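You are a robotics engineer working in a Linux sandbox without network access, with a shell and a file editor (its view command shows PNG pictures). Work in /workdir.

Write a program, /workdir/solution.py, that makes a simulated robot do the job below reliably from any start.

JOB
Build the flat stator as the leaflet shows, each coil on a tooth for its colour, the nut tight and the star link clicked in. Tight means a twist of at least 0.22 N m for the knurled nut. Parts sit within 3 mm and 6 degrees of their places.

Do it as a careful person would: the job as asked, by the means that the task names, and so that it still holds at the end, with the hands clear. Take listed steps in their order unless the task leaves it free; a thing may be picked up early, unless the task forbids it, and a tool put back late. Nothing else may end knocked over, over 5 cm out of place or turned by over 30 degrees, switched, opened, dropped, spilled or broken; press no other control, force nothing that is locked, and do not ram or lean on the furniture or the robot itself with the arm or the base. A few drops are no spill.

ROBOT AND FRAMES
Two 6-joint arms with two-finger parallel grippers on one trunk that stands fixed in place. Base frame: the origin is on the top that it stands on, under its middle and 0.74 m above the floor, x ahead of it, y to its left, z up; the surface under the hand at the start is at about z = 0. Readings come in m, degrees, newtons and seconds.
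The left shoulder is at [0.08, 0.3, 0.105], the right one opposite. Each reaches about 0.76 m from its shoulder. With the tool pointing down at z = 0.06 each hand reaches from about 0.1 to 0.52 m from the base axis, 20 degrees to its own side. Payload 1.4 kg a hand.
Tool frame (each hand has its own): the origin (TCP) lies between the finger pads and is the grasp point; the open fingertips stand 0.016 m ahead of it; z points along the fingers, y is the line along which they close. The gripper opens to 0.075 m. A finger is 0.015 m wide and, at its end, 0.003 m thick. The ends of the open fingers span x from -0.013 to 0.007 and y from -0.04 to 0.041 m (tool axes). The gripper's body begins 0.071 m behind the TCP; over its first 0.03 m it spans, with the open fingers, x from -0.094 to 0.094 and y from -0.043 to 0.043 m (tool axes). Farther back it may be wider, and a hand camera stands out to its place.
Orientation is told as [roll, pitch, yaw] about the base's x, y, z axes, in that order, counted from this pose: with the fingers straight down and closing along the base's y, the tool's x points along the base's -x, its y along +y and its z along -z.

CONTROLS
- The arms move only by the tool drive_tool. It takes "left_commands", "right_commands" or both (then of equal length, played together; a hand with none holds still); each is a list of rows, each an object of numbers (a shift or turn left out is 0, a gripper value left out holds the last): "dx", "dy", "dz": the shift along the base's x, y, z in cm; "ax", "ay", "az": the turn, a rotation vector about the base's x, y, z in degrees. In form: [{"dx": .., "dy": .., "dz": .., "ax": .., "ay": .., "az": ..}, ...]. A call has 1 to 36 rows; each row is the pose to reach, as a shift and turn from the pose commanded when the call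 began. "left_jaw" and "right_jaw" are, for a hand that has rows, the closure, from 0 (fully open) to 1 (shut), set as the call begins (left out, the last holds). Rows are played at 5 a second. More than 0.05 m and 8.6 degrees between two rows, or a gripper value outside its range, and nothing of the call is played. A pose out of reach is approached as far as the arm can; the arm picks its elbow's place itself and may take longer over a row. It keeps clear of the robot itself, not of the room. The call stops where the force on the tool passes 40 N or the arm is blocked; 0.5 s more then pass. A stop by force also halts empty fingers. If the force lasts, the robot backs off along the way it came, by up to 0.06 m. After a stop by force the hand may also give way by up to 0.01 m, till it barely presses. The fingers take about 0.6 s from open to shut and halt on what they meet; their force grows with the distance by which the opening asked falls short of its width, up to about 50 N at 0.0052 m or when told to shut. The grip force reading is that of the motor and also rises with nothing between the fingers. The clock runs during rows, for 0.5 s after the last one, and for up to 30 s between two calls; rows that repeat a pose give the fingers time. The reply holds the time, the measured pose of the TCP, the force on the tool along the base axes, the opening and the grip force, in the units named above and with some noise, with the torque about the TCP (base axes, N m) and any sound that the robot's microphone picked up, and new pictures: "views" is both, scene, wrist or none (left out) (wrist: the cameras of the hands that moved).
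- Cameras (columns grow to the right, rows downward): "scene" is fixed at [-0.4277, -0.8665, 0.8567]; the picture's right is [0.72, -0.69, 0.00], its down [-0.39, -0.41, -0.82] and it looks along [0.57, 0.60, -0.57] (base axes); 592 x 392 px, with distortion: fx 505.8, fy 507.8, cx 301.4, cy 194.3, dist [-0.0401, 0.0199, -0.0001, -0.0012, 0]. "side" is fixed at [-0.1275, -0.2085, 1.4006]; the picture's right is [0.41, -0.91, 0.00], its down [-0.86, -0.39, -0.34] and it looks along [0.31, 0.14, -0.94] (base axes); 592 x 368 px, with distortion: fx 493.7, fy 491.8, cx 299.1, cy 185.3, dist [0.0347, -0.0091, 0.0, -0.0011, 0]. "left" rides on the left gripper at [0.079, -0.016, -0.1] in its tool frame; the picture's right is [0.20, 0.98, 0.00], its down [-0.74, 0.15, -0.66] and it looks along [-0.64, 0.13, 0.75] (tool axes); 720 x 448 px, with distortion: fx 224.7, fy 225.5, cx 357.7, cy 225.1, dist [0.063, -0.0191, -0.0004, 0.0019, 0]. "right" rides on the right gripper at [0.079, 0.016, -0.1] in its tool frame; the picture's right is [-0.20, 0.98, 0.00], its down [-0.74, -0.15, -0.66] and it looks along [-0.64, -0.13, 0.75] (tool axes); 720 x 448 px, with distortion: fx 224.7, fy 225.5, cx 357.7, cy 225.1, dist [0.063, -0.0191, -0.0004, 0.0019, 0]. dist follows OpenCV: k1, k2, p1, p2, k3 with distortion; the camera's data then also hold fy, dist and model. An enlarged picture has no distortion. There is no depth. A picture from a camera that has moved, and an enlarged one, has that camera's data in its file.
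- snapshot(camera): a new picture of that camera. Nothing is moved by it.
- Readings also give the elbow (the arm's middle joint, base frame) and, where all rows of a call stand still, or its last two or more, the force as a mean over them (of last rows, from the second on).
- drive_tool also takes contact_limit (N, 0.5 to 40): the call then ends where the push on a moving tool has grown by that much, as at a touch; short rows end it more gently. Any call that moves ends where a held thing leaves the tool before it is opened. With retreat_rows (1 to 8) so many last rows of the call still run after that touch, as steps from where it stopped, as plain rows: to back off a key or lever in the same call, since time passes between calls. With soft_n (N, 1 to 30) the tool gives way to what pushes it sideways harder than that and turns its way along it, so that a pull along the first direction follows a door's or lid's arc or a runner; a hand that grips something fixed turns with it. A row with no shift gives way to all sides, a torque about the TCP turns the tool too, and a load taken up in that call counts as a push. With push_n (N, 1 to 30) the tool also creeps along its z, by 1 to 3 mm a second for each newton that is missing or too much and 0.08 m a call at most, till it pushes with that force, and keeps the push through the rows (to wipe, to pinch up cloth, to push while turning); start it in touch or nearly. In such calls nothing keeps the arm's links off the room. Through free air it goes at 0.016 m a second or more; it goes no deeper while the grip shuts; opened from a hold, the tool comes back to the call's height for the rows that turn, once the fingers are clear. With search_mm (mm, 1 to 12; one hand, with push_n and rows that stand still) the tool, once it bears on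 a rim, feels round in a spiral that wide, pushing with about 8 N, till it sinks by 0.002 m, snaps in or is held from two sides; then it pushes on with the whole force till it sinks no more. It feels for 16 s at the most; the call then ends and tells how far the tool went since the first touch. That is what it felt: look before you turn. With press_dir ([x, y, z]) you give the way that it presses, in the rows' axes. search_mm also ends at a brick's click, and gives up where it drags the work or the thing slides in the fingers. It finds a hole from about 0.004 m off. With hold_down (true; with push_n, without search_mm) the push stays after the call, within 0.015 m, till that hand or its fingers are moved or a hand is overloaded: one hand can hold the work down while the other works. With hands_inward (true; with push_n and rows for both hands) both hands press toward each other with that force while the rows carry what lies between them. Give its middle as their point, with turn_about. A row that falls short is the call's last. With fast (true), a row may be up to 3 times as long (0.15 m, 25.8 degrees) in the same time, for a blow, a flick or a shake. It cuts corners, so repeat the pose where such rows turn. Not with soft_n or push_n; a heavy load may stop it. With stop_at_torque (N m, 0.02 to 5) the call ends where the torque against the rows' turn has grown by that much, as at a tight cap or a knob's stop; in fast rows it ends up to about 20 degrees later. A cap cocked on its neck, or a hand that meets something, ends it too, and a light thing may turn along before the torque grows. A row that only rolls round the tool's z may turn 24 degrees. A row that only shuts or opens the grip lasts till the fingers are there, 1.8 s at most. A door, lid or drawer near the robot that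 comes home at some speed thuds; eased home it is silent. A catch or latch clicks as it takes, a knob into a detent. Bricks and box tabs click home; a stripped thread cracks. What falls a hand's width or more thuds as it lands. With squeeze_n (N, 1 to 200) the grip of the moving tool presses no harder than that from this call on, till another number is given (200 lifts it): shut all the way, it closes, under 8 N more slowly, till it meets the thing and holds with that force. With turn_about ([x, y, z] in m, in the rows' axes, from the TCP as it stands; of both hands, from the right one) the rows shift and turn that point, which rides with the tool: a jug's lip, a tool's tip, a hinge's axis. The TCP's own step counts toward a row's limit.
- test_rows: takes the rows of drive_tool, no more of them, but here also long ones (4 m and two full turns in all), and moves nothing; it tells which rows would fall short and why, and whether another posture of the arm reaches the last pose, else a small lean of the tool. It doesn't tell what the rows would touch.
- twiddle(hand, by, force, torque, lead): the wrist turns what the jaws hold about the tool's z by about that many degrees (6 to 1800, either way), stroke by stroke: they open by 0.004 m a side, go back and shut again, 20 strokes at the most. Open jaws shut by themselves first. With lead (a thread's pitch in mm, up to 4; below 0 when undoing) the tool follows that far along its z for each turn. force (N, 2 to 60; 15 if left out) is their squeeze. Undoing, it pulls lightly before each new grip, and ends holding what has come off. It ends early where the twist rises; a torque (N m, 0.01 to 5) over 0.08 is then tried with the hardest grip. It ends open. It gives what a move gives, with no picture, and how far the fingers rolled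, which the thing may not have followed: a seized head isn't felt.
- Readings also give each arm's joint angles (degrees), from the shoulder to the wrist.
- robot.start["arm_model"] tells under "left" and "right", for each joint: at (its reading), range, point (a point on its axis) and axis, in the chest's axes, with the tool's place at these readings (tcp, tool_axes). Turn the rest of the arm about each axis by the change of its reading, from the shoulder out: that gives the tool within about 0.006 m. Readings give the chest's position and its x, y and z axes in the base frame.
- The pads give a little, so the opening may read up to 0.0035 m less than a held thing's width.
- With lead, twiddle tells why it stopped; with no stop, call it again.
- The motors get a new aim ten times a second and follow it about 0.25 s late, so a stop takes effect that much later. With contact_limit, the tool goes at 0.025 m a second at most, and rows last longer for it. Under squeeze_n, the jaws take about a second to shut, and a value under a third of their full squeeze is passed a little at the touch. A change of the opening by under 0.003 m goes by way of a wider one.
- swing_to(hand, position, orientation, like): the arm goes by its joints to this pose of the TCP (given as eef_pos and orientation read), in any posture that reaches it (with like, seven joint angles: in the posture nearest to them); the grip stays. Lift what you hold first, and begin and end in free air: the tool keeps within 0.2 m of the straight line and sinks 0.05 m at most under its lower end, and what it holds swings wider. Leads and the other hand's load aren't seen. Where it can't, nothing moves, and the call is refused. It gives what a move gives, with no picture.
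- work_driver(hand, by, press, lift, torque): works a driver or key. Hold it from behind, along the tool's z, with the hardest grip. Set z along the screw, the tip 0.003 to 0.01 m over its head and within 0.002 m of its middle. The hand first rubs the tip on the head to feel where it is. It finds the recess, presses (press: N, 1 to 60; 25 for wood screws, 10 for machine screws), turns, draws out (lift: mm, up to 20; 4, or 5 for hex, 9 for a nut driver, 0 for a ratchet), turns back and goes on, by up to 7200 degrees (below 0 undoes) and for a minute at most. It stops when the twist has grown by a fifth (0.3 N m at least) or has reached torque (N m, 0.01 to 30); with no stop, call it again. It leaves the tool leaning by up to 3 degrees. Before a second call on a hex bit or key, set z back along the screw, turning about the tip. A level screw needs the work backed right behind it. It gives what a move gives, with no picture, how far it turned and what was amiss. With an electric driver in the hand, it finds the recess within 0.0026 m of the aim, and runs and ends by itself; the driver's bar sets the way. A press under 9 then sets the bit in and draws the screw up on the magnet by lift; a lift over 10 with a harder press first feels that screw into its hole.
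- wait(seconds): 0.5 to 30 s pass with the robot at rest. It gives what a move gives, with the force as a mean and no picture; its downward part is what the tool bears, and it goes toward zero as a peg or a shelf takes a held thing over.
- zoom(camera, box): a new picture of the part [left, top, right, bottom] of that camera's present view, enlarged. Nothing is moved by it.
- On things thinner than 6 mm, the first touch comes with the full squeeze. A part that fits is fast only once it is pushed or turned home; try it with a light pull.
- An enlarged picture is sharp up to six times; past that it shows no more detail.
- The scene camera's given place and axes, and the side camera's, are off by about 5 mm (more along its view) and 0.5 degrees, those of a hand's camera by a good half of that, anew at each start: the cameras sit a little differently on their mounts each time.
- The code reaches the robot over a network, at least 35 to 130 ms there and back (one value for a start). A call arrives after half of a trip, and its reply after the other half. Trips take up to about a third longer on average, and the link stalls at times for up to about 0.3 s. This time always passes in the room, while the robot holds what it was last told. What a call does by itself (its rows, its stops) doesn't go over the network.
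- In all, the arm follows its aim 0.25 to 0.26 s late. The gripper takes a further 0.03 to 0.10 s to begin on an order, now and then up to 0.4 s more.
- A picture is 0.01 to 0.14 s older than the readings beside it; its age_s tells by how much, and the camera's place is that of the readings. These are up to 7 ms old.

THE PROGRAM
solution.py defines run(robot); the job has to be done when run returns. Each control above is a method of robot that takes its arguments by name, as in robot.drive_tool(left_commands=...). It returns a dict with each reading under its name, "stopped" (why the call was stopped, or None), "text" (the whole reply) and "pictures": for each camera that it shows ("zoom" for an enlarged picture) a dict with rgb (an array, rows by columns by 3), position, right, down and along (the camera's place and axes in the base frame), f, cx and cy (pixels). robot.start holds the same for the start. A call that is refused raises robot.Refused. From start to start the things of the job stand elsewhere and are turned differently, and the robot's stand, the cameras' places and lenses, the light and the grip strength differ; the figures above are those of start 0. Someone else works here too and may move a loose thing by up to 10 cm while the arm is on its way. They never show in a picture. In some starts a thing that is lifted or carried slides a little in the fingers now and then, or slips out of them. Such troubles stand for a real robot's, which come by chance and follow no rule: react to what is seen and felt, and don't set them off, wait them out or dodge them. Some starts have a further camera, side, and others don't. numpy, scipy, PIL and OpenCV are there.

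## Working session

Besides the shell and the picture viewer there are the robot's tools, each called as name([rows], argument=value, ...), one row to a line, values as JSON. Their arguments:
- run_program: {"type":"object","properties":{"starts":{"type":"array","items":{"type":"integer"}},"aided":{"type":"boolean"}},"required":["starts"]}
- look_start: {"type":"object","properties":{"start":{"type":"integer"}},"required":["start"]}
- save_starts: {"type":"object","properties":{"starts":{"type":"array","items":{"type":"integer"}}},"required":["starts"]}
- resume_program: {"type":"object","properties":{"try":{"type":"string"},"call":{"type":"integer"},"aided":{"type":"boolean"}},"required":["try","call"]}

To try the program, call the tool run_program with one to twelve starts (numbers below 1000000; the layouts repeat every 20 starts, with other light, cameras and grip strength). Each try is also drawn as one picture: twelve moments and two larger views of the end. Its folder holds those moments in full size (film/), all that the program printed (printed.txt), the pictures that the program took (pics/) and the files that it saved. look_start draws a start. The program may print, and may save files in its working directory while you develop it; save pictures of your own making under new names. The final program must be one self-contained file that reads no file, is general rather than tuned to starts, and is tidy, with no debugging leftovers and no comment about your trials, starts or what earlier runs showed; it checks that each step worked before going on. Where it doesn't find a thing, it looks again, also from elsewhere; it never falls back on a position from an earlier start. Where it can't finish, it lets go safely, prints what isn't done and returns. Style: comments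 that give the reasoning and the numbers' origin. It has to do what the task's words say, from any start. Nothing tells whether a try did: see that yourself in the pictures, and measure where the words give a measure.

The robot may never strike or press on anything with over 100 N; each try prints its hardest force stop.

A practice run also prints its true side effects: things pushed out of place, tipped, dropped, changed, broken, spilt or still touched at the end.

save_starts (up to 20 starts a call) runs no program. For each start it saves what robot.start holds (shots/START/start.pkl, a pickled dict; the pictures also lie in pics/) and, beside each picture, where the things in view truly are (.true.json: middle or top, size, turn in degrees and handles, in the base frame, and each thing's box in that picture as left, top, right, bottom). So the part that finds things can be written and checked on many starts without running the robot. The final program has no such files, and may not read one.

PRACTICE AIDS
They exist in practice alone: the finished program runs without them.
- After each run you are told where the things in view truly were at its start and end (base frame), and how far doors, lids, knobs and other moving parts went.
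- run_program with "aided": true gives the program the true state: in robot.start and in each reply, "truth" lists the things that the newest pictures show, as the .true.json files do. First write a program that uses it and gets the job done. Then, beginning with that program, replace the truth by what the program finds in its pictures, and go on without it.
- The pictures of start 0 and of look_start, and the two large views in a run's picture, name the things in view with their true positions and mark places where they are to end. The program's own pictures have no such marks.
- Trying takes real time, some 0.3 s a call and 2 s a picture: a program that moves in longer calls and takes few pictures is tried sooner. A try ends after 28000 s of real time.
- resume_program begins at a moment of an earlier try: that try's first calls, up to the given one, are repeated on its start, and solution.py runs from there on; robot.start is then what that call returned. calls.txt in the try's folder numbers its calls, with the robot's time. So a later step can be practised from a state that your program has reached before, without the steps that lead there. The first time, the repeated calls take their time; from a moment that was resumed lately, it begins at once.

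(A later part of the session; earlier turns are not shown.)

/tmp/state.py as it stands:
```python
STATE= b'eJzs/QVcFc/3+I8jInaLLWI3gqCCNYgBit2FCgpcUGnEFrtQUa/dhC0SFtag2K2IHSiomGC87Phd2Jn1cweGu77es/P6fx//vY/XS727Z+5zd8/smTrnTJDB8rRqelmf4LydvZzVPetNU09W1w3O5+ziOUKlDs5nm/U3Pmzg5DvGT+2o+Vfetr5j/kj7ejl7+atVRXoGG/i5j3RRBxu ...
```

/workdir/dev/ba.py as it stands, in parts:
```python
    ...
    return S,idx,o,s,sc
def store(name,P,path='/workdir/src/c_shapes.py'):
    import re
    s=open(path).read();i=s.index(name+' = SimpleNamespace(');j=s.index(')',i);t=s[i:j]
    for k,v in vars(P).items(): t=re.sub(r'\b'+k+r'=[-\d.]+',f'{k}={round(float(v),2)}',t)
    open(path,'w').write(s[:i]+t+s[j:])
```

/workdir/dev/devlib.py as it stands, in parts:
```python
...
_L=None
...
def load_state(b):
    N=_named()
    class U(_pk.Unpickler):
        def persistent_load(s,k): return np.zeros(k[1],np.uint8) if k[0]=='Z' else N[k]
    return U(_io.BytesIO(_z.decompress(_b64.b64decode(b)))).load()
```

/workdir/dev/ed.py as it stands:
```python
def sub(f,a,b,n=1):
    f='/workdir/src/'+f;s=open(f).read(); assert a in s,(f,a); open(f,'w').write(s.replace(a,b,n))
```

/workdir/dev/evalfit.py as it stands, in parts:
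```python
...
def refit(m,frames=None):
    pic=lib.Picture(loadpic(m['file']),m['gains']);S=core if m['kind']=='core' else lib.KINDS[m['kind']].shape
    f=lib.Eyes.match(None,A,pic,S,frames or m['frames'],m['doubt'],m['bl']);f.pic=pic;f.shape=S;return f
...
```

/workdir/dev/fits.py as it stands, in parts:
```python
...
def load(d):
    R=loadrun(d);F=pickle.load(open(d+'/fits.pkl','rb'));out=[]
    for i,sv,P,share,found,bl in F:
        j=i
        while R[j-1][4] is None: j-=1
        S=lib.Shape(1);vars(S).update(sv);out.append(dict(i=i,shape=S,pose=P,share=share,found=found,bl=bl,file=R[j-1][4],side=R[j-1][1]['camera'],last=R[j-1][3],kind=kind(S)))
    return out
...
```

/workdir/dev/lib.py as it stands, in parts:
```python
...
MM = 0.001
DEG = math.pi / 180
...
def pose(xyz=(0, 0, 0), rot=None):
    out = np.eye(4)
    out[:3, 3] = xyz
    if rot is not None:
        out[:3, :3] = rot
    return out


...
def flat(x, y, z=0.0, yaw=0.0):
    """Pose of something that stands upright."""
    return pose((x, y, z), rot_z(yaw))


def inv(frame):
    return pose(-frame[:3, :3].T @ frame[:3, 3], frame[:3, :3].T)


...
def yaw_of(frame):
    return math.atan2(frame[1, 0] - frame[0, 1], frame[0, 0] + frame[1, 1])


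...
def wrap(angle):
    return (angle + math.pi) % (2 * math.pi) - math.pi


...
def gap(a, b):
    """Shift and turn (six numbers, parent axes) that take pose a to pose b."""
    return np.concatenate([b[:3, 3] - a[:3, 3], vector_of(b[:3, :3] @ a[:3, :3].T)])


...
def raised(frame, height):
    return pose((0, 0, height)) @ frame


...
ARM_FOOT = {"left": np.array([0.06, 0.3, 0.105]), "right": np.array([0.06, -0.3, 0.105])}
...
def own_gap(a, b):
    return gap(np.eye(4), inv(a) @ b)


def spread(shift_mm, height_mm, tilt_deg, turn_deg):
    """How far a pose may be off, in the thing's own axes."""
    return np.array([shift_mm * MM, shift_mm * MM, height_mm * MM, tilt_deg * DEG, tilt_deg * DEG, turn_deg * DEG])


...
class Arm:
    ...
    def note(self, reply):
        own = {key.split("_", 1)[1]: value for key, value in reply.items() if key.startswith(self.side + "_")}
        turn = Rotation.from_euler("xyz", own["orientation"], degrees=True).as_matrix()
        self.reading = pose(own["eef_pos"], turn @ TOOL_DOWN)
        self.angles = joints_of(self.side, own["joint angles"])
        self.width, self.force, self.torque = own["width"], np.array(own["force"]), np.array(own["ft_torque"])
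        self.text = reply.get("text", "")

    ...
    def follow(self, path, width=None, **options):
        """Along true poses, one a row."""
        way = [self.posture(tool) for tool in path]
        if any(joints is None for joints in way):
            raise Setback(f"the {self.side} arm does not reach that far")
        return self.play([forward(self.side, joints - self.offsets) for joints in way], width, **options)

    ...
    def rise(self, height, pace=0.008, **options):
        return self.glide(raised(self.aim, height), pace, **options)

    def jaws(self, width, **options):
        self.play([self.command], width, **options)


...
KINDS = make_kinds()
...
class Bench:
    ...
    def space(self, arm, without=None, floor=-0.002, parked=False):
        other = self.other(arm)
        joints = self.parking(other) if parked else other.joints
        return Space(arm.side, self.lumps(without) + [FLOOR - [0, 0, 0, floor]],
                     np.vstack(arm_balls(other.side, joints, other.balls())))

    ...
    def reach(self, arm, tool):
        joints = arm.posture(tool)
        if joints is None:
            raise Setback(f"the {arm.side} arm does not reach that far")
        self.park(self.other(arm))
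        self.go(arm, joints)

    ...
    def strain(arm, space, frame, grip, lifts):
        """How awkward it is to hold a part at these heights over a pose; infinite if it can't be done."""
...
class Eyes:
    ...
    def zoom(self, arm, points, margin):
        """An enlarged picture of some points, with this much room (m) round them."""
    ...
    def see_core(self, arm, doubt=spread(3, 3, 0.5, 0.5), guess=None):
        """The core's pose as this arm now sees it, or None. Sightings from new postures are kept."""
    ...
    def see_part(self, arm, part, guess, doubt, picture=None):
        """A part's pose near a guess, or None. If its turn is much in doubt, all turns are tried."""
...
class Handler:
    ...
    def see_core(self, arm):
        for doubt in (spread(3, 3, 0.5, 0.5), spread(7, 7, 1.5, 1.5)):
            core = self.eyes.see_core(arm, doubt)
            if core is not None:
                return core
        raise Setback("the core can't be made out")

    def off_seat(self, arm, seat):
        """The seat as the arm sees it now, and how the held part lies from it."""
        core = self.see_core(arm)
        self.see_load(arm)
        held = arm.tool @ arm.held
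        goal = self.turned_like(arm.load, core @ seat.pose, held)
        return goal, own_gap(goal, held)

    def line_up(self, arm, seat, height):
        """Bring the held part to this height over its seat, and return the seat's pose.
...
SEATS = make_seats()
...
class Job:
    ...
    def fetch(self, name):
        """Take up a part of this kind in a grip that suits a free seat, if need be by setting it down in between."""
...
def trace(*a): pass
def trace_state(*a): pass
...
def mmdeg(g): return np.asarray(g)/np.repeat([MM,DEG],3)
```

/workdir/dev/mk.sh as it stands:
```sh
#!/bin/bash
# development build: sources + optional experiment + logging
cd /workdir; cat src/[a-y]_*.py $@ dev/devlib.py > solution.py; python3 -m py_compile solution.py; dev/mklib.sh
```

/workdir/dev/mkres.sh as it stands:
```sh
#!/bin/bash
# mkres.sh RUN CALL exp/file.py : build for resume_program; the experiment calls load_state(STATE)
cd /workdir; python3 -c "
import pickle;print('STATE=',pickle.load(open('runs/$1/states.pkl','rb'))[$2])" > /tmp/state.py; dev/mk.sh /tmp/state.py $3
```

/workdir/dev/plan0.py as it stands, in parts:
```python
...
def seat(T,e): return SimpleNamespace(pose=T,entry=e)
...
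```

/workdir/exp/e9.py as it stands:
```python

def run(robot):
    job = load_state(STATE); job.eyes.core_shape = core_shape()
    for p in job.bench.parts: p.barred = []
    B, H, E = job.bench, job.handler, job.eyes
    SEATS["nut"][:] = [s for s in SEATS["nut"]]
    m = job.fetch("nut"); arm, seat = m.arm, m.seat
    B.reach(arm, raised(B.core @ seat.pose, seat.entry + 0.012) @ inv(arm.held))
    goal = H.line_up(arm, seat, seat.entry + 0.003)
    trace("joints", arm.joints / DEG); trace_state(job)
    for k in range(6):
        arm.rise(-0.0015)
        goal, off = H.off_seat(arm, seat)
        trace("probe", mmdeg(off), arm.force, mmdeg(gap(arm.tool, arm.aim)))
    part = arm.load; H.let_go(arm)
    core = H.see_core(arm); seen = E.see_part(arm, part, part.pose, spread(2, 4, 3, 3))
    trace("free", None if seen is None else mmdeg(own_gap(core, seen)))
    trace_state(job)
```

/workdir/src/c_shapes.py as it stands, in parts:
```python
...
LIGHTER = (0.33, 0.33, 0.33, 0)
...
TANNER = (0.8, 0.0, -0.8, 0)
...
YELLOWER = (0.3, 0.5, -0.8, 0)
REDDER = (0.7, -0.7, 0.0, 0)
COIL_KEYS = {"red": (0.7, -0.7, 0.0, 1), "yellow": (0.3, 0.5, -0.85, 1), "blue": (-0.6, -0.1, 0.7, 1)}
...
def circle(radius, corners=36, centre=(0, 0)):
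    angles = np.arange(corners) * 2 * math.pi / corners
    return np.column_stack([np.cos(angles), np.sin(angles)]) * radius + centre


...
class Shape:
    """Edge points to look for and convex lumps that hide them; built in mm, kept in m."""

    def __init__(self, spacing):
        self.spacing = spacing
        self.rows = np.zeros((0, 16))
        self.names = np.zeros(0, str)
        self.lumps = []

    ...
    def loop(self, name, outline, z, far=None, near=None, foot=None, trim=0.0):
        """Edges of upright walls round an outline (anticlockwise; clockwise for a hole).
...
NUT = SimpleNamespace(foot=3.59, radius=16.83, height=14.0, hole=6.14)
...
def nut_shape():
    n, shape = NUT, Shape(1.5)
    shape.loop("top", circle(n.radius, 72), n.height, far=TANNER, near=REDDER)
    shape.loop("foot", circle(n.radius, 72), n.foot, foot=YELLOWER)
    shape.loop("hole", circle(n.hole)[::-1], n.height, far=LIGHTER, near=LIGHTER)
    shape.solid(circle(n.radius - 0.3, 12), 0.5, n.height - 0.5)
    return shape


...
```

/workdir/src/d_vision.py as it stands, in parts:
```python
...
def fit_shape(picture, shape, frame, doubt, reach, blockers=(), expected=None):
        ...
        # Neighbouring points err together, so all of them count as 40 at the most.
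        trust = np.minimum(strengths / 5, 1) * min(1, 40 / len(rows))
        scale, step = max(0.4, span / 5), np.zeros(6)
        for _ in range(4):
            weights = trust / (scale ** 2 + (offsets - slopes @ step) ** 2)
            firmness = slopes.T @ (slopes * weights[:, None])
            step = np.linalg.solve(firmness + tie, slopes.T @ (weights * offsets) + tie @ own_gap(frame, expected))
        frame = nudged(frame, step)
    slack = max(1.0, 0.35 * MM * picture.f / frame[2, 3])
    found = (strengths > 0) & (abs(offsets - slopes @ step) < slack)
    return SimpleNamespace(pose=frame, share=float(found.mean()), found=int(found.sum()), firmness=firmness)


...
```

View /workdir/dev/m.png

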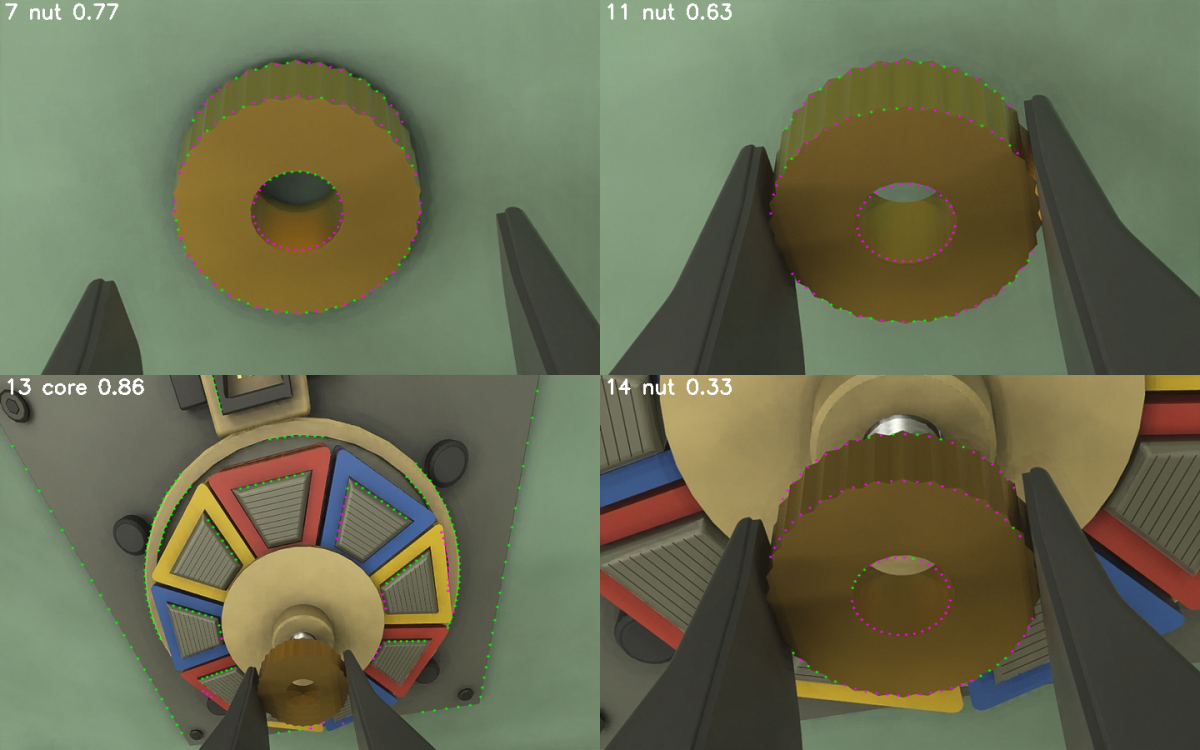

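```bash
cd /workdir/dev; python3 - <<'E'
from ed import sub
sub('c_shapes.py','''    n, shape = NUT, Shape(1.5)
    shape.loop("top", circle(n.radius, 72), n.height, far=TANNER, near=REDDER)
    shape.loop("foot", circle(n.radius, 72), n.foot, foot=YELLOWER)
    shape.loop("hole", circle(n.hole)[::-1], n.height, far=LIGHTER, near=LIGHTER)
''','''    """Brass mirrors what is round it, so only its knurled outline can be relied on."""
    n, shape = NUT, Shape(1.5, roughness=0.8)
    shape.loop("top", circle(n.radius, 110), n.height, far=BRASSIER)
    shape.loop("foot", circle(n.radius, 110), n.foot, foot=BRASSIER)
''')
sub('c_shapes.py','REDDER = (0.7, -0.7, 0.0, 0)','BRASSIER = (0.3, 0.5, -1.3, 0)')
sub('c_shapes.py','''    def __init__(self, spacing):
        self.spacing = spacing
''','''    def __init__(self, spacing, roughness=0.35):
        self.spacing, self.roughness = spacing, roughness * MM
''')
sub('d_vision.py','0.35 * MM * picture.f','shape.roughness * picture.f')
E
cd ..; dev/mkres.sh 012_start2 326 exp/e9.py; cd dev; python3 evalfit.py spot_parts nut;  python3 - <<'E'
from evalfit import *
print([(round(m['share'],2),round(refit(m).share,2)) for m in M if m['kind']=='nut'])
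E
```

```text
spot_parts nut 11 dev [1.39 7.36 9.47] share [0.41 0.47 1.  ] old [0.21 0.29 0.96]
  far [('0/42', 9.5), ('0/66', 7.4), ('3/44', 5.3), ('0/51', 2.1), ('1/44', 1.6)] weak [('3/44', 0.41, 9), ('0/42', 0.54, 15), ('0/66', 0.83, 86), ('2/46', 0.99, 97)]
[(0.21, 0.54), (0.96, 1.0), (0.74, 0.83), (0.99, 1.0), (0.9, 0.99), (0.38, 0.41), (0.99, 1.0), (0.91, 0.99), (0.99, 1.0), (0.98, 1.0), (0.99, 1.0)]
```

resume_program(try="012_start2", call=326, aided=true)

```text
start 2: the program ran to its end; ended at 432 s after 38 calls; force stops 0; side effects: none; picture: runs/016_start2/film.png
truly, at the start (base frame, m): coil middle [0.074, 0.127, 0.01], turned -52.0 degrees; coil middle [0.134, -0.233, 0.01], turned 83.0 degrees; coil middle [0.208, 0.294, 0.01], turned 168.0 degrees; coil middle [0.21, -0.342, 0.01], turned -20.0 degrees; coil middle [0.11, -0.027, 0.01], turned -72.0 degrees; coil middle [0.33, -0.2, 0.01], turned 79.0 degrees; coil middle [0.354, 0.094, 0.01], turned 179.0 degrees; coil middle [0.396, -0.053, 0.01], turned 171.0 degrees; coil middle [0.219, -0.209, 0.01], turned -27.0 degrees; clamp disc middle [0.352, 0.356, 0.008], turned -28.0 degrees; knurled nut middle [0.316, -0.339, 0.007], turned 0.0 degrees; star link middle [0.372, -0.263, 0.012], turned 176.0 degrees; work gloves middle [0.524, 0.398, 0.013], turned -82.0 degrees; leaflet middle [0.536, -0.034, 0.133], turned -90.0 degrees; stator core middle [0.255, -0.05, 0.031], turned -90.0 degrees
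truly, at the end (base frame, m): coil middle [0.293, -0.093, 0.024], turned -60.0 degrees; coil middle [0.315, -0.067, 0.024], turned -20.0 degrees; coil middle [0.23, -0.018, 0.024], turned 140.0 degrees; coil middle [0.293, -0.006, 0.024], turned 60.0 degrees; coil middle [0.259, 0.0, 0.024], turned 100.0 degrees; coil middle [0.26, -0.099, 0.024], turned -100.0 degrees; coil middle [0.218, -0.05, 0.024], turned -180.0 degrees; coil middle [0.23, -0.082, 0.024], turned -140.0 degrees; coil middle [0.315, -0.033, 0.024], turned 20.0 degrees; clamp disc middle [0.268, -0.05, 0.042], turned 12.0 degrees; knurled nut middle [0.268, -0.05, 0.065], turned 1.0 degrees; star link middle [0.372, -0.263, 0.012], turned 176.0 degrees; stator core middle [0.255, -0.05, 0.031], turned -90.0 degrees; leaflet middle [0.536, -0.034, 0.133], turned -90.0 degrees; work gloves middle [0.524, 0.398, 0.013], turned -82.0 degrees
calls 39 wall 42 cpu 2
```

```bash
cd /workdir/dev; cat ../runs/016_start2/trace.txt;  python3 fits.py 016_start2; python3 why.py 016; python3 -c "
import pickle
C=pickle.load(open('../runs/016_start2/log.pkl','rb'))
print([t for t in C[-1][2]['truth'] if 'nut' in t['name'] or 'core' in t['name']])"
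```

```text
5 pick knurled nut right 0 [-4.3  0.1 -0.7 -0.2 -0.3 -0. ]
7 pick knurled nut right 0 [ 0.3 -0.2  0.2  0.1 -0.8  0. ]
8  down [-0.3  1.2  0.2  0.  -0.1 -0.2] [-0.3 -0.2  1.8]
9  shut 33.20 [0.6 0.3 2.7]
11  held 33.20 [ 0.2  0.2 -0.1 -0.   0.1 -0. ]
14  line [-0.3 -1.2 21.2  0.3 -0.5  0. ] [-2.4 -2.7 -1.8]
17  line [-0.2 -0.7 14.4 -1.2  0.5  0. ] [ 0.1 -0.1  0.8]
17 joints [ 45.1  18.    3.5 -21.3   0.   44.7]
17 STATE
20 probe [ 0.3 -0.3 11.8 -0.3  0.3 -0. ] [-0.6 -1.2  2. ] [-0.3  0.1 -0.3 -0.   0.3 -0.1]
23 probe [ 0.2 -0.5 10.1  0.3 -0.  -0. ] [-1.9  0.3  0.4] [-0.   0.2 -0.6 -0.   0.2 -0.1]
26 probe [-0.4 -0.1  9.5 -0.7  0.4 -0. ] [1.3 2.2 3.5] [ 0.3  0.2 -1.  -0.   0.2 -0.1]
29 probe [-0.5 -0.1  9.7 -0.9  0.6 -0. ] [2.9 3.5 8.3] [ 0.7 -0.  -2.1 -0.1  0.2 -0.2]
32 probe [-0.3 -0.2  9.4 -1.   0.3 -0. ] [ 2.8  2.5 10.8] [ 0.9 -0.2 -3.3 -0.2  0.3 -0.2]
35 probe [-0.4 -0.2  9.5 -1.2  0.4 -0. ] [-1.6 -2.8 10.4] [ 0.9 -0.1 -4.4 -0.4  0.1 -0.1]
38 free [-0.  -0.2 58.2 -0.4 -0.3  0.5]
38 STATE
5:nut1.00/97 7:nut0.98/95 11:nut0.97/75 13:cor0.85/180 14:nut0.76/58 16:cor0.84/185 17:nut0.88/68 19:cor0.86/185 20:nut0.87/68 22:cor0.85/186 23:nut0.84/65 25:cor0.87/187 26:nut0.86/65 28:cor0.85/188 29:nut0.86/65 31:cor0.85/188 32:nut0.86/65 34:cor0.86/186 35:nut0.86/66 37:cor0.80/184 38:nut0.83/83
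== 016_start2 39 calls
3   <right None wNone   every row is in reach
[{'name': 'knurled nut', 'centre': [0.268, -0.05, 0.065], 'size': [0.034, 0.034, 0.014], 'yaw': 1.0, 'tilt': 0, 'foot_top_z': [0.058, 0.072]}, {'name': 'stator core', 'centre': [0.255, -0.05, 0.031], 'size': [0.154, 0.181, 0.054], 'yaw': -90.0, 'tilt': 0, 'foot_top_z': [0.004, 0.059]}]
```

```bash
cd /workdir; cat > exp/e10.py <<'E'

def run(robot):
    job = load_state(STATE)
    B, H, E = job.bench, job.handler, job.eyes
    arm = B.arms[1]; part = [p for p in B.parts if p.kind is KINDS["nut"]][0]
    for k in range(4):
        r = robot.twiddle(hand=arm.side, by=360, lead=2.0, force=20, torque=0.4)
        arm.note(r); arm.command = arm.reading
        trace("T", r["t"], r["stopped"], {k: v for k, v in r.items() if not k.startswith(("left", "right", "chest", "text", "truth", "pictures"))}, arm.torque * 10, arm.force, arm.width, arm.joints / DEG)
        core = H.see_core(arm); seen = E.see_part(arm, part, part.pose, spread(2, 4, 3, 3))
        trace("free", None if seen is None else mmdeg(own_gap(core, seen)), mmdeg(own_gap(core, arm.tool))[:3], [(t["centre"], t["yaw"]) for t in _L.calls[-1][2]["truth"] if "nut" in t["name"]])
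        if seen is not None: part.pose = seen
E
dev/mkres.sh 016_start2 38 exp/e10.py
```

```text
(no output)
```

resume_program(try="016_start2", call=364, aided=true)

```text
start 2: the program ran to its end; ended at 555 s after 12 calls; force stops 0; side effects: flat nut is still touched; picture: runs/017_start2/film.png
truly, at the start (base frame, m): coil middle [0.074, 0.127, 0.01], turned -52.0 degrees; coil middle [0.134, -0.233, 0.01], turned 83.0 degrees; coil middle [0.208, 0.294, 0.01], turned 168.0 degrees; coil middle [0.21, -0.342, 0.01], turned -20.0 degrees; coil middle [0.11, -0.027, 0.01], turned -72.0 degrees; coil middle [0.33, -0.2, 0.01], turned 79.0 degrees; coil middle [0.354, 0.094, 0.01], turned 179.0 degrees; coil middle [0.396, -0.053, 0.01], turned 171.0 degrees; coil middle [0.219, -0.209, 0.01], turned -27.0 degrees; clamp disc middle [0.352, 0.356, 0.008], turned -28.0 degrees; knurled nut middle [0.316, -0.339, 0.007], turned 0.0 degrees; star link middle [0.372, -0.263, 0.012], turned 176.0 degrees; work gloves middle [0.524, 0.398, 0.013], turned -82.0 degrees; leaflet middle [0.536, -0.034, 0.133], turned -90.0 degrees; stator core middle [0.255, -0.05, 0.031], turned -90.0 degrees
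truly, at the end (base frame, m): coil middle [0.293, -0.093, 0.024], turned -60.0 degrees; coil middle [0.315, -0.067, 0.024], turned -20.0 degrees; coil middle [0.23, -0.018, 0.024], turned 140.0 degrees; coil middle [0.293, -0.007, 0.024], turned 60.0 degrees; coil middle [0.259, -0.001, 0.024], turned 100.0 degrees; coil middle [0.26, -0.099, 0.024], turned -100.0 degrees; coil middle [0.219, -0.05, 0.024], turned -180.0 degrees; coil middle [0.23, -0.082, 0.024], turned -140.0 degrees; coil middle [0.315, -0.033, 0.024], turned 20.0 degrees; clamp disc middle [0.268, -0.05, 0.042], turned 12.0 degrees; knurled nut middle [0.268, -0.05, 0.064], turned 169.0 degrees; star link middle [0.372, -0.263, 0.012], turned 176.0 degrees; stator core middle [0.255, -0.05, 0.031], turned -90.0 degrees; leaflet middle [0.536, -0.034, 0.133], turned -90.0 degrees; work gloves middle [0.524, 0.398, 0.013], turned -82.0 degrees
calls 13 wall 152 cpu 1
```

```bash
cd /workdir/dev; cat ../runs/017_start2/trace.txt; python3 why.py 017
```

```text
1 T 469.90 the arm has no room for the strokes {'stopped': 'the arm has no room for the strokes', 't': 469.9, 'fingers rolled': 107.0, 'strokes': 5} [-1.5  1.1 -0.1] [2.3 2.7 2.4] 0.03 [ 42.5   6.6  19.1 -26.   -0.5 117.1]
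3 free [-0.2 -0.4 57.3 -1.3  1.1  0.8] [ 0.6 -3.4 75.2] ([0.268, -0.05, 0.064], -102.0)
4 T 499.90 the arm has no room for the strokes {'stopped': 'the arm has no room for the strokes', 't': 499.9, 'fingers rolled': 60.0, 'strokes': 3} [-1.9  1.3  0.7] [4.1 3.4 1.8] 0.03 [ 41.6  10.5  14.5 -25.5  -0.6  91.3]
6 free [ 0.  -0.3 57.4 -0.8 -0.7  0.7] [ 1.5 -2.5 76. ] ([0.268, -0.05, 0.064], -156.0)
7 T 528.40 the arm has no room for the strokes {'stopped': 'the arm has no room for the strokes', 't': 528.4, 'fingers rolled': 36.0, 'strokes': 3} [-0.1 -0.5 -0.5] [-2.5 -0.1  0.8] 0.03 [ 41.8   6.1  19.8 -26.5  -1.3 117.2]
9 free [-0.1 -0.  57.4 -0.1 -0.2  0.7] [ 0.8 -4.8 75.8] ([0.268, -0.05, 0.064], 173.0)
10 T 554.60 the arm has no room for the strokes {'stopped': 'the arm has no room for the strokes', 't': 554.6, 'fingers rolled': 3.0, 'strokes': 3} [-0.1 -1.2  0.1] [-3.8 -1.5 -0.2] 0.03 [ 40.3   5.6  20.6 -26.4  -2.1 117.1]
12 free [ 0.  -0.3 57.1 -1.2 -1.1  0.8] [  2.7 -11.7  75. ] ([0.268, -0.05, 0.064], 169.0)
== 017_start2 13 calls
1   <right [0.2687, -0.05, 0.0772] w0.0333 the arm has no room for the strokes  fingers rolled: 107.0 strokes: 5 stopped: the arm has no room for the strokes
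4   <right [0.2693, -0.0492, 0.0777] w0.0323 the arm has no room for the strokes  fingers rolled: 60.0 strokes: 3 stopped: the arm has no room for the strokes
7   <right [0.2691, -0.0518, 0.0776] w0.0328 the arm has no room for the strokes  fingers rolled: 36.0 strokes: 3 stopped: the arm has no room for the strokes
10   <right [0.271, -0.0585, 0.077] w0.0305 the arm has no room for the strokes  fingers rolled: 3.0 strokes: 3 stopped: the arm has no room for the strokes
```

```bash
cd /workdir; cat > exp/e10.py <<'E'

def run(robot):
    job = load_state(STATE)
    B, H, E = job.bench, job.handler, job.eyes
    arm = B.arms[1]; part = [p for p in B.parts if p.kind is KINDS["nut"]][0]
    grip = KINDS["nut"].seat_grips[0]
    for a in B.arms:
        out = B.core[:3, 3] - ARM_FOOT[a.side]; y0 = math.atan2(out[1], out[0]); space = B.space(a, part, parked=True)
        ok = [t for t in range(-150, 151, 10) if B.strain(a, space, B.core @ flat(0, 0, .049, y0 - t * DEG), grip, (0, .022)) < math.inf]
        trace(a.side, ok)
    t0, t1 = ok[0] + 5, ok[-1] - 5
    now = wrap(y0 - yaw_of(arm.tool @ inv(grip.tool))) / DEG
    c = part.pose[:3, 3].copy()
    def at(t, z): return flat(c[0], c[1], z, y0 - t * DEG) @ grip.tool
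    def truth(): return [(t["centre"][2], t["yaw"]) for t in _L.calls[-1][2]["truth"] if "nut" in t["name"]]
    def look():
        core = H.see_core(arm); seen = E.see_part(arm, part, flat(*core[:2, 3], c[2]), spread(.5, 2, 1, 1))
        trace("free", None if seen is None else mmdeg(own_gap(core, seen)), mmdeg(own_gap(core, arm.tool @ inv(grip.tool)))[:3], truth())
        c[:] = [*core[:2, 3], seen[2, 3]]
    def tq(): return (arm.torque * 100).round(), arm.force, mmdeg(gap(arm.tool, arm.aim))[5], arm.width / MM
    for k in range(14):
        arm.jaws(0.046)
        arm.follow([at(t, c[2]) for t in np.linspace(now, t0, int(abs(now - t0) / 8) + 2)[1:]]); trace("back", *tq())
        look()
        arm.follow([at(t0, c[2])]); arm.jaws(0, squeeze_n=20); trace("shut", *tq())
        whole = arm.follow([at(t, c[2] - (t - t0) / 360 * .002) for t in np.linspace(t0, t1, int((t1 - t0) / 8) + 2)[1:]], stop_at_torque=0.25)
        now = wrap(y0 - yaw_of(arm.tool @ inv(grip.tool))) / DEG
        trace("turned", whole, now - t0, *tq())
        if not whole: break
    look(); trace_state(job)
    for k in range(14):
        now += 2; arm.follow([at(now, c[2])]); E.zoom(arm, c[None], .02); trace("step", now, *tq(), truth())
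    arm.jaws(0.046); trace("open", *tq()); look()
E
dev/mkres.sh 016_start2 38 exp/e10.py
```

```text
(no output)
```

resume_program(try="016_start2", call=364, aided=true)

```text
start 2: the program ran to its end; ended at 587 s after 96 calls; force stops 0; side effects: none; picture: runs/018_start2/film.png
truly, at the start (base frame, m): coil middle [0.074, 0.127, 0.01], turned -52.0 degrees; coil middle [0.134, -0.233, 0.01], turned 83.0 degrees; coil middle [0.208, 0.294, 0.01], turned 168.0 degrees; coil middle [0.21, -0.342, 0.01], turned -20.0 degrees; coil middle [0.11, -0.027, 0.01], turned -72.0 degrees; coil middle [0.33, -0.2, 0.01], turned 79.0 degrees; coil middle [0.354, 0.094, 0.01], turned 179.0 degrees; coil middle [0.396, -0.053, 0.01], turned 171.0 degrees; coil middle [0.219, -0.209, 0.01], turned -27.0 degrees; clamp disc middle [0.352, 0.356, 0.008], turned -28.0 degrees; knurled nut middle [0.316, -0.339, 0.007], turned 0.0 degrees; star link middle [0.372, -0.263, 0.012], turned 176.0 degrees; work gloves middle [0.524, 0.398, 0.013], turned -82.0 degrees; leaflet middle [0.536, -0.034, 0.133], turned -90.0 degrees; stator core middle [0.255, -0.05, 0.031], turned -90.0 degrees
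truly, at the end (base frame, m): coil middle [0.293, -0.093, 0.024], turned -60.0 degrees; coil middle [0.315, -0.067, 0.024], turned -20.0 degrees; coil middle [0.23, -0.018, 0.024], turned 140.0 degrees; coil middle [0.293, -0.007, 0.024], turned 60.0 degrees; coil middle [0.259, -0.001, 0.024], turned 100.0 degrees; coil middle [0.26, -0.099, 0.024], turned -100.0 degrees; coil middle [0.218, -0.05, 0.024], turned -180.0 degrees; coil middle [0.23, -0.082, 0.024], turned -140.0 degrees; coil middle [0.315, -0.033, 0.024], turned 20.0 degrees; clamp disc middle [0.268, -0.05, 0.041], turned 12.0 degrees; knurled nut middle [0.268, -0.05, 0.056], turned -50.0 degrees; star link middle [0.372, -0.263, 0.012], turned 176.0 degrees; stator core middle [0.254, -0.05, 0.031], turned -90.0 degrees; leaflet middle [0.536, -0.034, 0.133], turned -90.0 degrees; work gloves middle [0.524, 0.398, 0.013], turned -82.0 degrees
calls 97 wall 184 cpu 1
```

```bash
cd /workdir/dev; cat ../runs/018_start2/trace.txt; python3 why.py 018
```

```text
0 left -120 -110 -100 -90 -80 -70 -60 -50 -40 -30 -20 -10 0 10 20 30 40 50 60 70 80 90 100 110
0 right -120 -110 -100 -90 -80 -70 -60 -50 -40 -30 -20 -10 0 10 20 30 40 50 60 70 80 90 100 110 120
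2 back [-1.  4. -2.] [1.4 2.5 0.1] 0.23 46.40
4 free [ 0.1 -0.1 58.3  0.2 -0.2  0.1] [-2.3 -0.1 55.1] (0.065, 1.0)
6 shut [ 2. -2. -1.] [-0.5 -0.4  0.9] 0.03 32.70
7 turned True 229.44 [2. 1. 9.] [0.4 1.1 0.2] -0.56 32.70
9 back [-2. -7. -2.] [-1.  -0.3 -0.9] 0.43 45.80
11 free [-0.4 -0.4 56.4  0.1  0.1  0.1] [-0.6 -0.4 57.1] (0.064, 131.0)
13 shut [ 1. -7. -3.] [-0.5  1.5  1.2] 0.13 33.50
14 turned True 229.04 [ 12. -14.   8.] [1.5 0.8 0.1] -0.96 33.50
16 back [-4.  0. -2.] [-1.5 -0.6 -0.3] 0.33 46.10
18 free [ 0.  -0.3 55.9  0.4 -0.   0.1] [-1.1 -1.2 55.2] (0.063, -98.0)
20 shut [-8. -9.  0.] [-1.9  1.8  1.4] 0.03 33.20
21 turned True 229.34 [  7. -13.   7.] [1.5 2.1 0.2] -0.66 33.20
23 back [ 6.  1. -5.] [-1.2 -1.7 -1.5] 0.33 46.10
25 free [-0.2 -0.4 54.5  0.2  0.4  0.1] [-0.3 -0.9 54.8] (0.062, 35.0)
27 shut [-9. 12. -1.] [2.3 2.8 1.9] 0.03 32.80
28 turned True 229.45 [-13.  17.   6.] [3.8 2.8 2.3] -0.56 32.70
30 back [-1.  8. -5.] [0.7 3.5 0.5] 0.13 46.00
32 free [ 0.1  0.  53.8  0.1  0.   0.1] [-0.3 -0.6 53.1] (0.06, 163.0)
34 shut [-3.  0. -1.] [-0.2 -0.1  0.4] -0.07 33.50
35 turned True 229.45 [-10.  -4.   5.] [2.7 2.2 2.1] -0.56 33.50
37 back [ 3. -3. -4.] [-1.  -0.6 -1.3] 0.33 45.80
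39 free [-0.  -0.  52.7  0.4  0.4  0.1] [-0.  -0.6 52.9] (0.059, -66.0)
41 shut [-12.   9.  -3.] [2.3 3.4 4.3] 0.03 33.30
42 turned True 229.14 [ 10. -23.   5.] [1.4 1.8 0.9] -0.86 32.70
44 back [ 3.  1. -5.] [-0.3  1.5  1.3] 0.33 45.80
46 free [ 0.1 -0.  51.7 -0.2  0.1  0.2] [-0.3  0.9 51.8] (0.058, 70.0)
48 shut [-9. 14. -5.] [2.2 3.1 1.8] -0.07 33.10
49 turned True 229.65 [-13.  13.   6.] [3.2 3.4 0.5] -0.36 33.10
51 back [-3. -1. -3.] [1.7 2.5 0.6] 0.23 46.20
53 free [-0.3  0.  50.2 -0.3  0.3  0.1] [-0.8 -1.  50.4] (0.057, -161.0)
55 shut [-11.   1.  -7.] [-0.2  0.7  0.1] 0.03 33.40
56 turned True 229.24 [  7. -17.  10.] [2.  2.2 1.1] -0.76 33.50
58 back [-1.  2. -2.] [-0.5  0.3 -0.3] 0.13 46.20
60 free [-0.1 -0.1 49.1 -0.5  0.1  0.1] [-0.2 -0.9 49.2] (0.056, -27.0)
62 shut [-8.  7.  4.] [-0.2 -0.1 -0.6] 0.13 32.80
63 turned False 19.84 [-3.  6. -6.] [1.5 3.4 2.3] 0.00 32.80
65 free [ 0.  -0.  49.4  0.   0.2  0. ] [ 0.2 -0.  48.8] (0.056, -48.0)
65 STATE
67 step -93.16 [  8. -14.  26.] [-1.3 -4.   0. ] -1.60 32.70 (0.056, -48.0)
69 step -91.16 [-15.  14.  31.] [1.8 3.1 0.2] -2.20 32.80 (0.056, -48.0)
71 step -89.16 [  7. -20.  34.] [-1.1 -3.9 -0.4] -2.20 32.90 (0.056, -49.0)
73 step -87.16 [-1.  8. 36.] [1.4 0.8 0.1] -2.30 33.30 (0.056, -49.0)
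75 step -85.16 [-3. -5. 32.] [-0.8 -4.4  0.3] -2.20 33.70 (0.056, -49.0)
77 step -83.16 [-10.   5.  21.] [1.7 2.9 0.2] -1.70 33.30 (0.056, -49.0)
79 step -81.16 [  7. -15.  26.] [-3.3 -5.2  0.3] -1.60 33.80 (0.056, -50.0)
81 step -79.16 [-6.  9. 19.] [-1.1 -2.8 -0.6] -1.70 33.80 (0.056, -50.0)
83 step -77.16 [-5.  7. 21.] [ 1.4  1.4 -0.2] -1.40 33.20 (0.056, -50.0)
85 step -75.16 [-15.   9.  15.] [-1.4 -3.2 -0.6] -1.40 33.20 (0.056, -50.0)
87 step -73.16 [-10.   2.  19.] [-2.9 -1.6 -0.4] -1.29 33.20 (0.056, -50.0)
89 step -71.16 [-2. -1. 17.] [-0.2  2.1  2.7] -1.00 33.10 (0.056, -50.0)
91 step -69.16 [-9. 16.  3.] [-1.  -2.6 -0.9] -1.00 33.30 (0.056, -50.0)
93 step -67.16 [-15.   7.   5.] [-2.8 -2.4  1.1] -0.89 32.70 (0.056, -50.0)
94 open [7. 4. 5.] [-1.5 -2.7 -1.6] -0.50 45.50
96 free [ 0.  -0.  49.4  0.1  0.4  0.2] [-1.4  1.4 49.6] (0.056, -50.0)
== 018_start2 97 calls
63   <right [0.2689, -0.0478, 0.07] w0.0328 stopped in row 4 (right hand): the torque grew by the amount asked; the commanded pose is now the measured one  stopped in row 4 (right hand): the torque grew by the amount asked; the commanded pose is now the measur
```

```bash
cd /workdir; cat > exp/e11.py <<'E'

def run(robot):
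    job = load_state(STATE)
    B, H, E = job.bench, job.handler, job.eyes
    arm = B.arms[1]; part = [p for p in B.parts if p.kind is KINDS["nut"]][0]
    part.seat = SEATS["nut"][0]; part.pose = B.core @ part.seat.pose
    arm.jaws(0.046); arm.rise(0.03)
    m = job.fetch("link"); arm, seat = m.arm, m.seat
    def truth(): return [(t["foot_top_z"], t["centre"][:2], t["yaw"]) for t in _L.calls[-1][2]["truth"] if "link" in t["name"]]
    B.reach(arm, raised(B.core @ seat.pose, seat.entry + 0.012) @ inv(arm.held))
    goal = H.line_up(arm, seat, seat.entry + 0.003)
    trace("joints", arm.joints / DEG, m.grip.width); trace_state(job)
    for k in range(14):
        arm.rise(-0.0015)
        goal, off = H.off_seat(arm, seat)
        trace("probe", mmdeg(off), arm.force, mmdeg(gap(arm.tool, arm.aim))[:3], truth())
        if arm.force[2] > 28: break
E
dev/mkres.sh 018_start2 65 exp/e11.py
```

```text
(no output)
```

resume_program(try="018_start2", call=429, aided=true)

```text
start 2: the program ran to its end; ended at 609 s after 62 calls; force stops 0; side effects: flat link is still touched; picture: runs/019_start2/film.png
truly, at the start (base frame, m): coil middle [0.074, 0.127, 0.01], turned -52.0 degrees; coil middle [0.134, -0.233, 0.01], turned 83.0 degrees; coil middle [0.208, 0.294, 0.01], turned 168.0 degrees; coil middle [0.21, -0.342, 0.01], turned -20.0 degrees; coil middle [0.11, -0.027, 0.01], turned -72.0 degrees; coil middle [0.33, -0.2, 0.01], turned 79.0 degrees; coil middle [0.354, 0.094, 0.01], turned 179.0 degrees; coil middle [0.396, -0.053, 0.01], turned 171.0 degrees; coil middle [0.219, -0.209, 0.01], turned -27.0 degrees; clamp disc middle [0.352, 0.356, 0.008], turned -28.0 degrees; knurled nut middle [0.316, -0.339, 0.007], turned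 0.0 degrees; star link middle [0.372, -0.263, 0.012], turned 176.0 degrees; work gloves middle [0.524, 0.398, 0.013], turned -82.0 degrees; leaflet middle [0.536, -0.034, 0.133], turned -90.0 degrees; stator core middle [0.255, -0.05, 0.031], turned -90.0 degrees
truly, at the end (base frame, m): coil middle [0.293, -0.093, 0.024], turned -60.0 degrees; coil middle [0.315, -0.067, 0.024], turned -20.0 degrees; coil middle [0.23, -0.018, 0.024], turned 140.0 degrees; coil middle [0.293, -0.007, 0.024], turned 60.0 degrees; coil middle [0.259, -0.001, 0.024], turned 100.0 degrees; coil middle [0.26, -0.099, 0.024], turned -100.0 degrees; coil middle [0.218, -0.05, 0.024], turned -180.0 degrees; coil middle [0.23, -0.082, 0.024], turned -140.0 degrees; coil middle [0.315, -0.033, 0.024], turned 20.0 degrees; clamp disc middle [0.268, -0.05, 0.041], turned 12.0 degrees; knurled nut middle [0.268, -0.05, 0.056], turned -48.0 degrees; star link middle [0.177, -0.05, 0.033], turned -90.0 degrees; stator core middle [0.254, -0.05, 0.031], turned -90.0 degrees; work gloves middle [0.524, 0.398, 0.013], turned -82.0 degrees; leaflet middle [0.536, -0.034, 0.133], turned -90.0 degrees
calls 63 wall 62 cpu 2
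```

```bash
cd /workdir/dev; cat ../runs/019_start2/trace.txt; python3 why.py 019; python3 fits.py 019_start2
```

```text
4 NOTE barred [ 372.6 -262.6] right 0.00
8 pick star link right 0 [-3.9 -3.4 -1.7 -0.6  0.5 -0.7]
10 pick star link right 0 [ 0.1 -0.9  0.3 -0.7  0.5 -0.2]
11  down [-0.1  0.4  1.  -0.1  0.1  0.2] [-0.2  0.1  1.1]
12  shut 19.40 [2.3 1.2 2.5]
14  held 19.40 [ 0.1 -0.2  0.2  0.6 -0.   0. ]
17  line [ 2.3  0.2 18.2 -0.1 -0.2 -0.6] [-1.  -0.5  1.6]
20  line [ 0.7  0.2  9.9 -0.4 -0.2 -0.1] [-0.4  0.1  1. ]
20 joints [ 68.2  11.   18.  -28.7  -0.4 -21.8] 0.02
20 STATE
23 probe [ 0.4  0.   8.  -0.3 -0.2 -0. ] [ 0.1 -0.4  0.8] [-0.4  0.2 -0.1] ([0.029, 0.053], [0.177, -0.051], -90.0)
26 probe [ 0.3 -0.3  6.8 -0.4 -0.2 -0.1] [-0.4  1.   0.9] [-0.3  0.3 -0.3] ([0.027, 0.052], [0.177, -0.051], -90.0)
29 probe [ 0.1 -0.7  5.7 -0.4 -0.2 -0. ] [0.4 0.3 0. ] [-0.1  0.8 -0.8] ([0.026, 0.051], [0.177, -0.051], -90.0)
32 probe [ 0.4 -0.   4.8 -0.4 -0.2  0.1] [-0.2  0.   1.7] [-0.6  0.3 -1.4] ([0.025, 0.05], [0.177, -0.051], -90.0)
35 probe [ 0.5  0.3  3.  -0.1 -0.3  0. ] [-0.8 -0.3  1.3] [-0.8  0.  -0.9] ([0.024, 0.048], [0.177, -0.051], -90.0)
38 probe [ 0.5  0.4  1.8 -0.1 -0.3 -0. ] [-0.1 -0.2  1.8] [-0.7  0.1 -1.4] ([0.022, 0.047], [0.177, -0.051], -90.0)
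41 probe [ 0.4  0.8  0.1  0.1 -0.4 -0.1] [0.1 3.8 4.6] [-0.3 -0.2 -1. ] ([0.021, 0.045], [0.177, -0.05], -90.0)
44 probe [ 0.5  0.8  0.1  0.1 -0.5 -0. ] [0.7 2.2 6.3] [-0.2 -0.2 -2.4] ([0.021, 0.045], [0.177, -0.05], -90.0)
47 probe [ 0.5  0.8  0.1  0.1 -0.6 -0. ] [ 1.3  4.1 12.2] [-0.  -0.2 -3.5] ([0.021, 0.045], [0.177, -0.05], -90.0)
50 probe [ 0.5  0.8  0.1  0.1 -0.6 -0.1] [ 1.1  2.  13.9] [-0.3 -0.1 -4.8] ([0.021, 0.045], [0.177, -0.05], -90.0)
53 probe [ 0.5  0.8  0.   0.1 -0.6 -0.1] [ 0.9  4.5 17.8] [-0.4  0.1 -6.1] ([0.021, 0.045], [0.177, -0.05], -90.0)
56 probe [ 0.5  0.8 -0.  -0.  -0.7 -0.1] [-0.4  5.1 21.3] [-0.1  0.8 -6.8] ([0.021, 0.045], [0.177, -0.05], -90.0)
59 probe [ 0.4  0.7  0.1 -0.3 -0.6 -0. ] [ 0.5  2.7 22.7] [ 0.4  0.9 -7.9] ([0.021, 0.045], [0.177, -0.05], -90.0)
62 probe [ 0.5  0.8  0.  -0.2 -0.7 -0.1] [ 0.   1.3 23.3] [ 0.3  1.9 -8.9] ([0.021, 0.045], [0.177, -0.05], -90.0)
== 019_start2 63 calls
4   <right None wNone   right hand would fall short: row 23, 24, 25, 26, 27, 28, 29, 30, 31, 32 (row 23: joint 6 at its end (1 is at the shoulder); short by 0.005 m and 177.0 degrees; another posture of the arm reaches the last pose)
4 NOTE barred [ 372.6 -262.6] right 0.00
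6   <right None wNone   every row is in reach
39   <right [0.1739, -0.0476, 0.049] w0.0194   heard: snap
8:lin1.00/99 10:lin1.00/99 14:lin1.00/62 16:cor0.94/218 17:lin1.00/62 19:cor0.93/205 20:lin1.00/61 22:cor0.90/201 23:lin1.00/61 25:cor0.91/200 26:lin1.00/61 28:cor0.90/198 29:lin1.00/61 31:cor0.89/195 32:lin1.00/61 34:cor0.91/196 35:lin1.00/61 37:cor0.89/192 38:lin1.00/61 40:cor0.90/189 41:lin1.00/61 43:cor0.91/194 44:lin1.00/61 46:cor0.92/190 47:lin1.00/61 49:cor0.91/188 50:lin1.00/62 52:cor0.90/185 53:lin1.00/61 55:cor0.92/184 56:lin1.00/62 58:cor0.89/178 59:lin1.00/62 61:cor0.92/185 62:lin1.00/62
```

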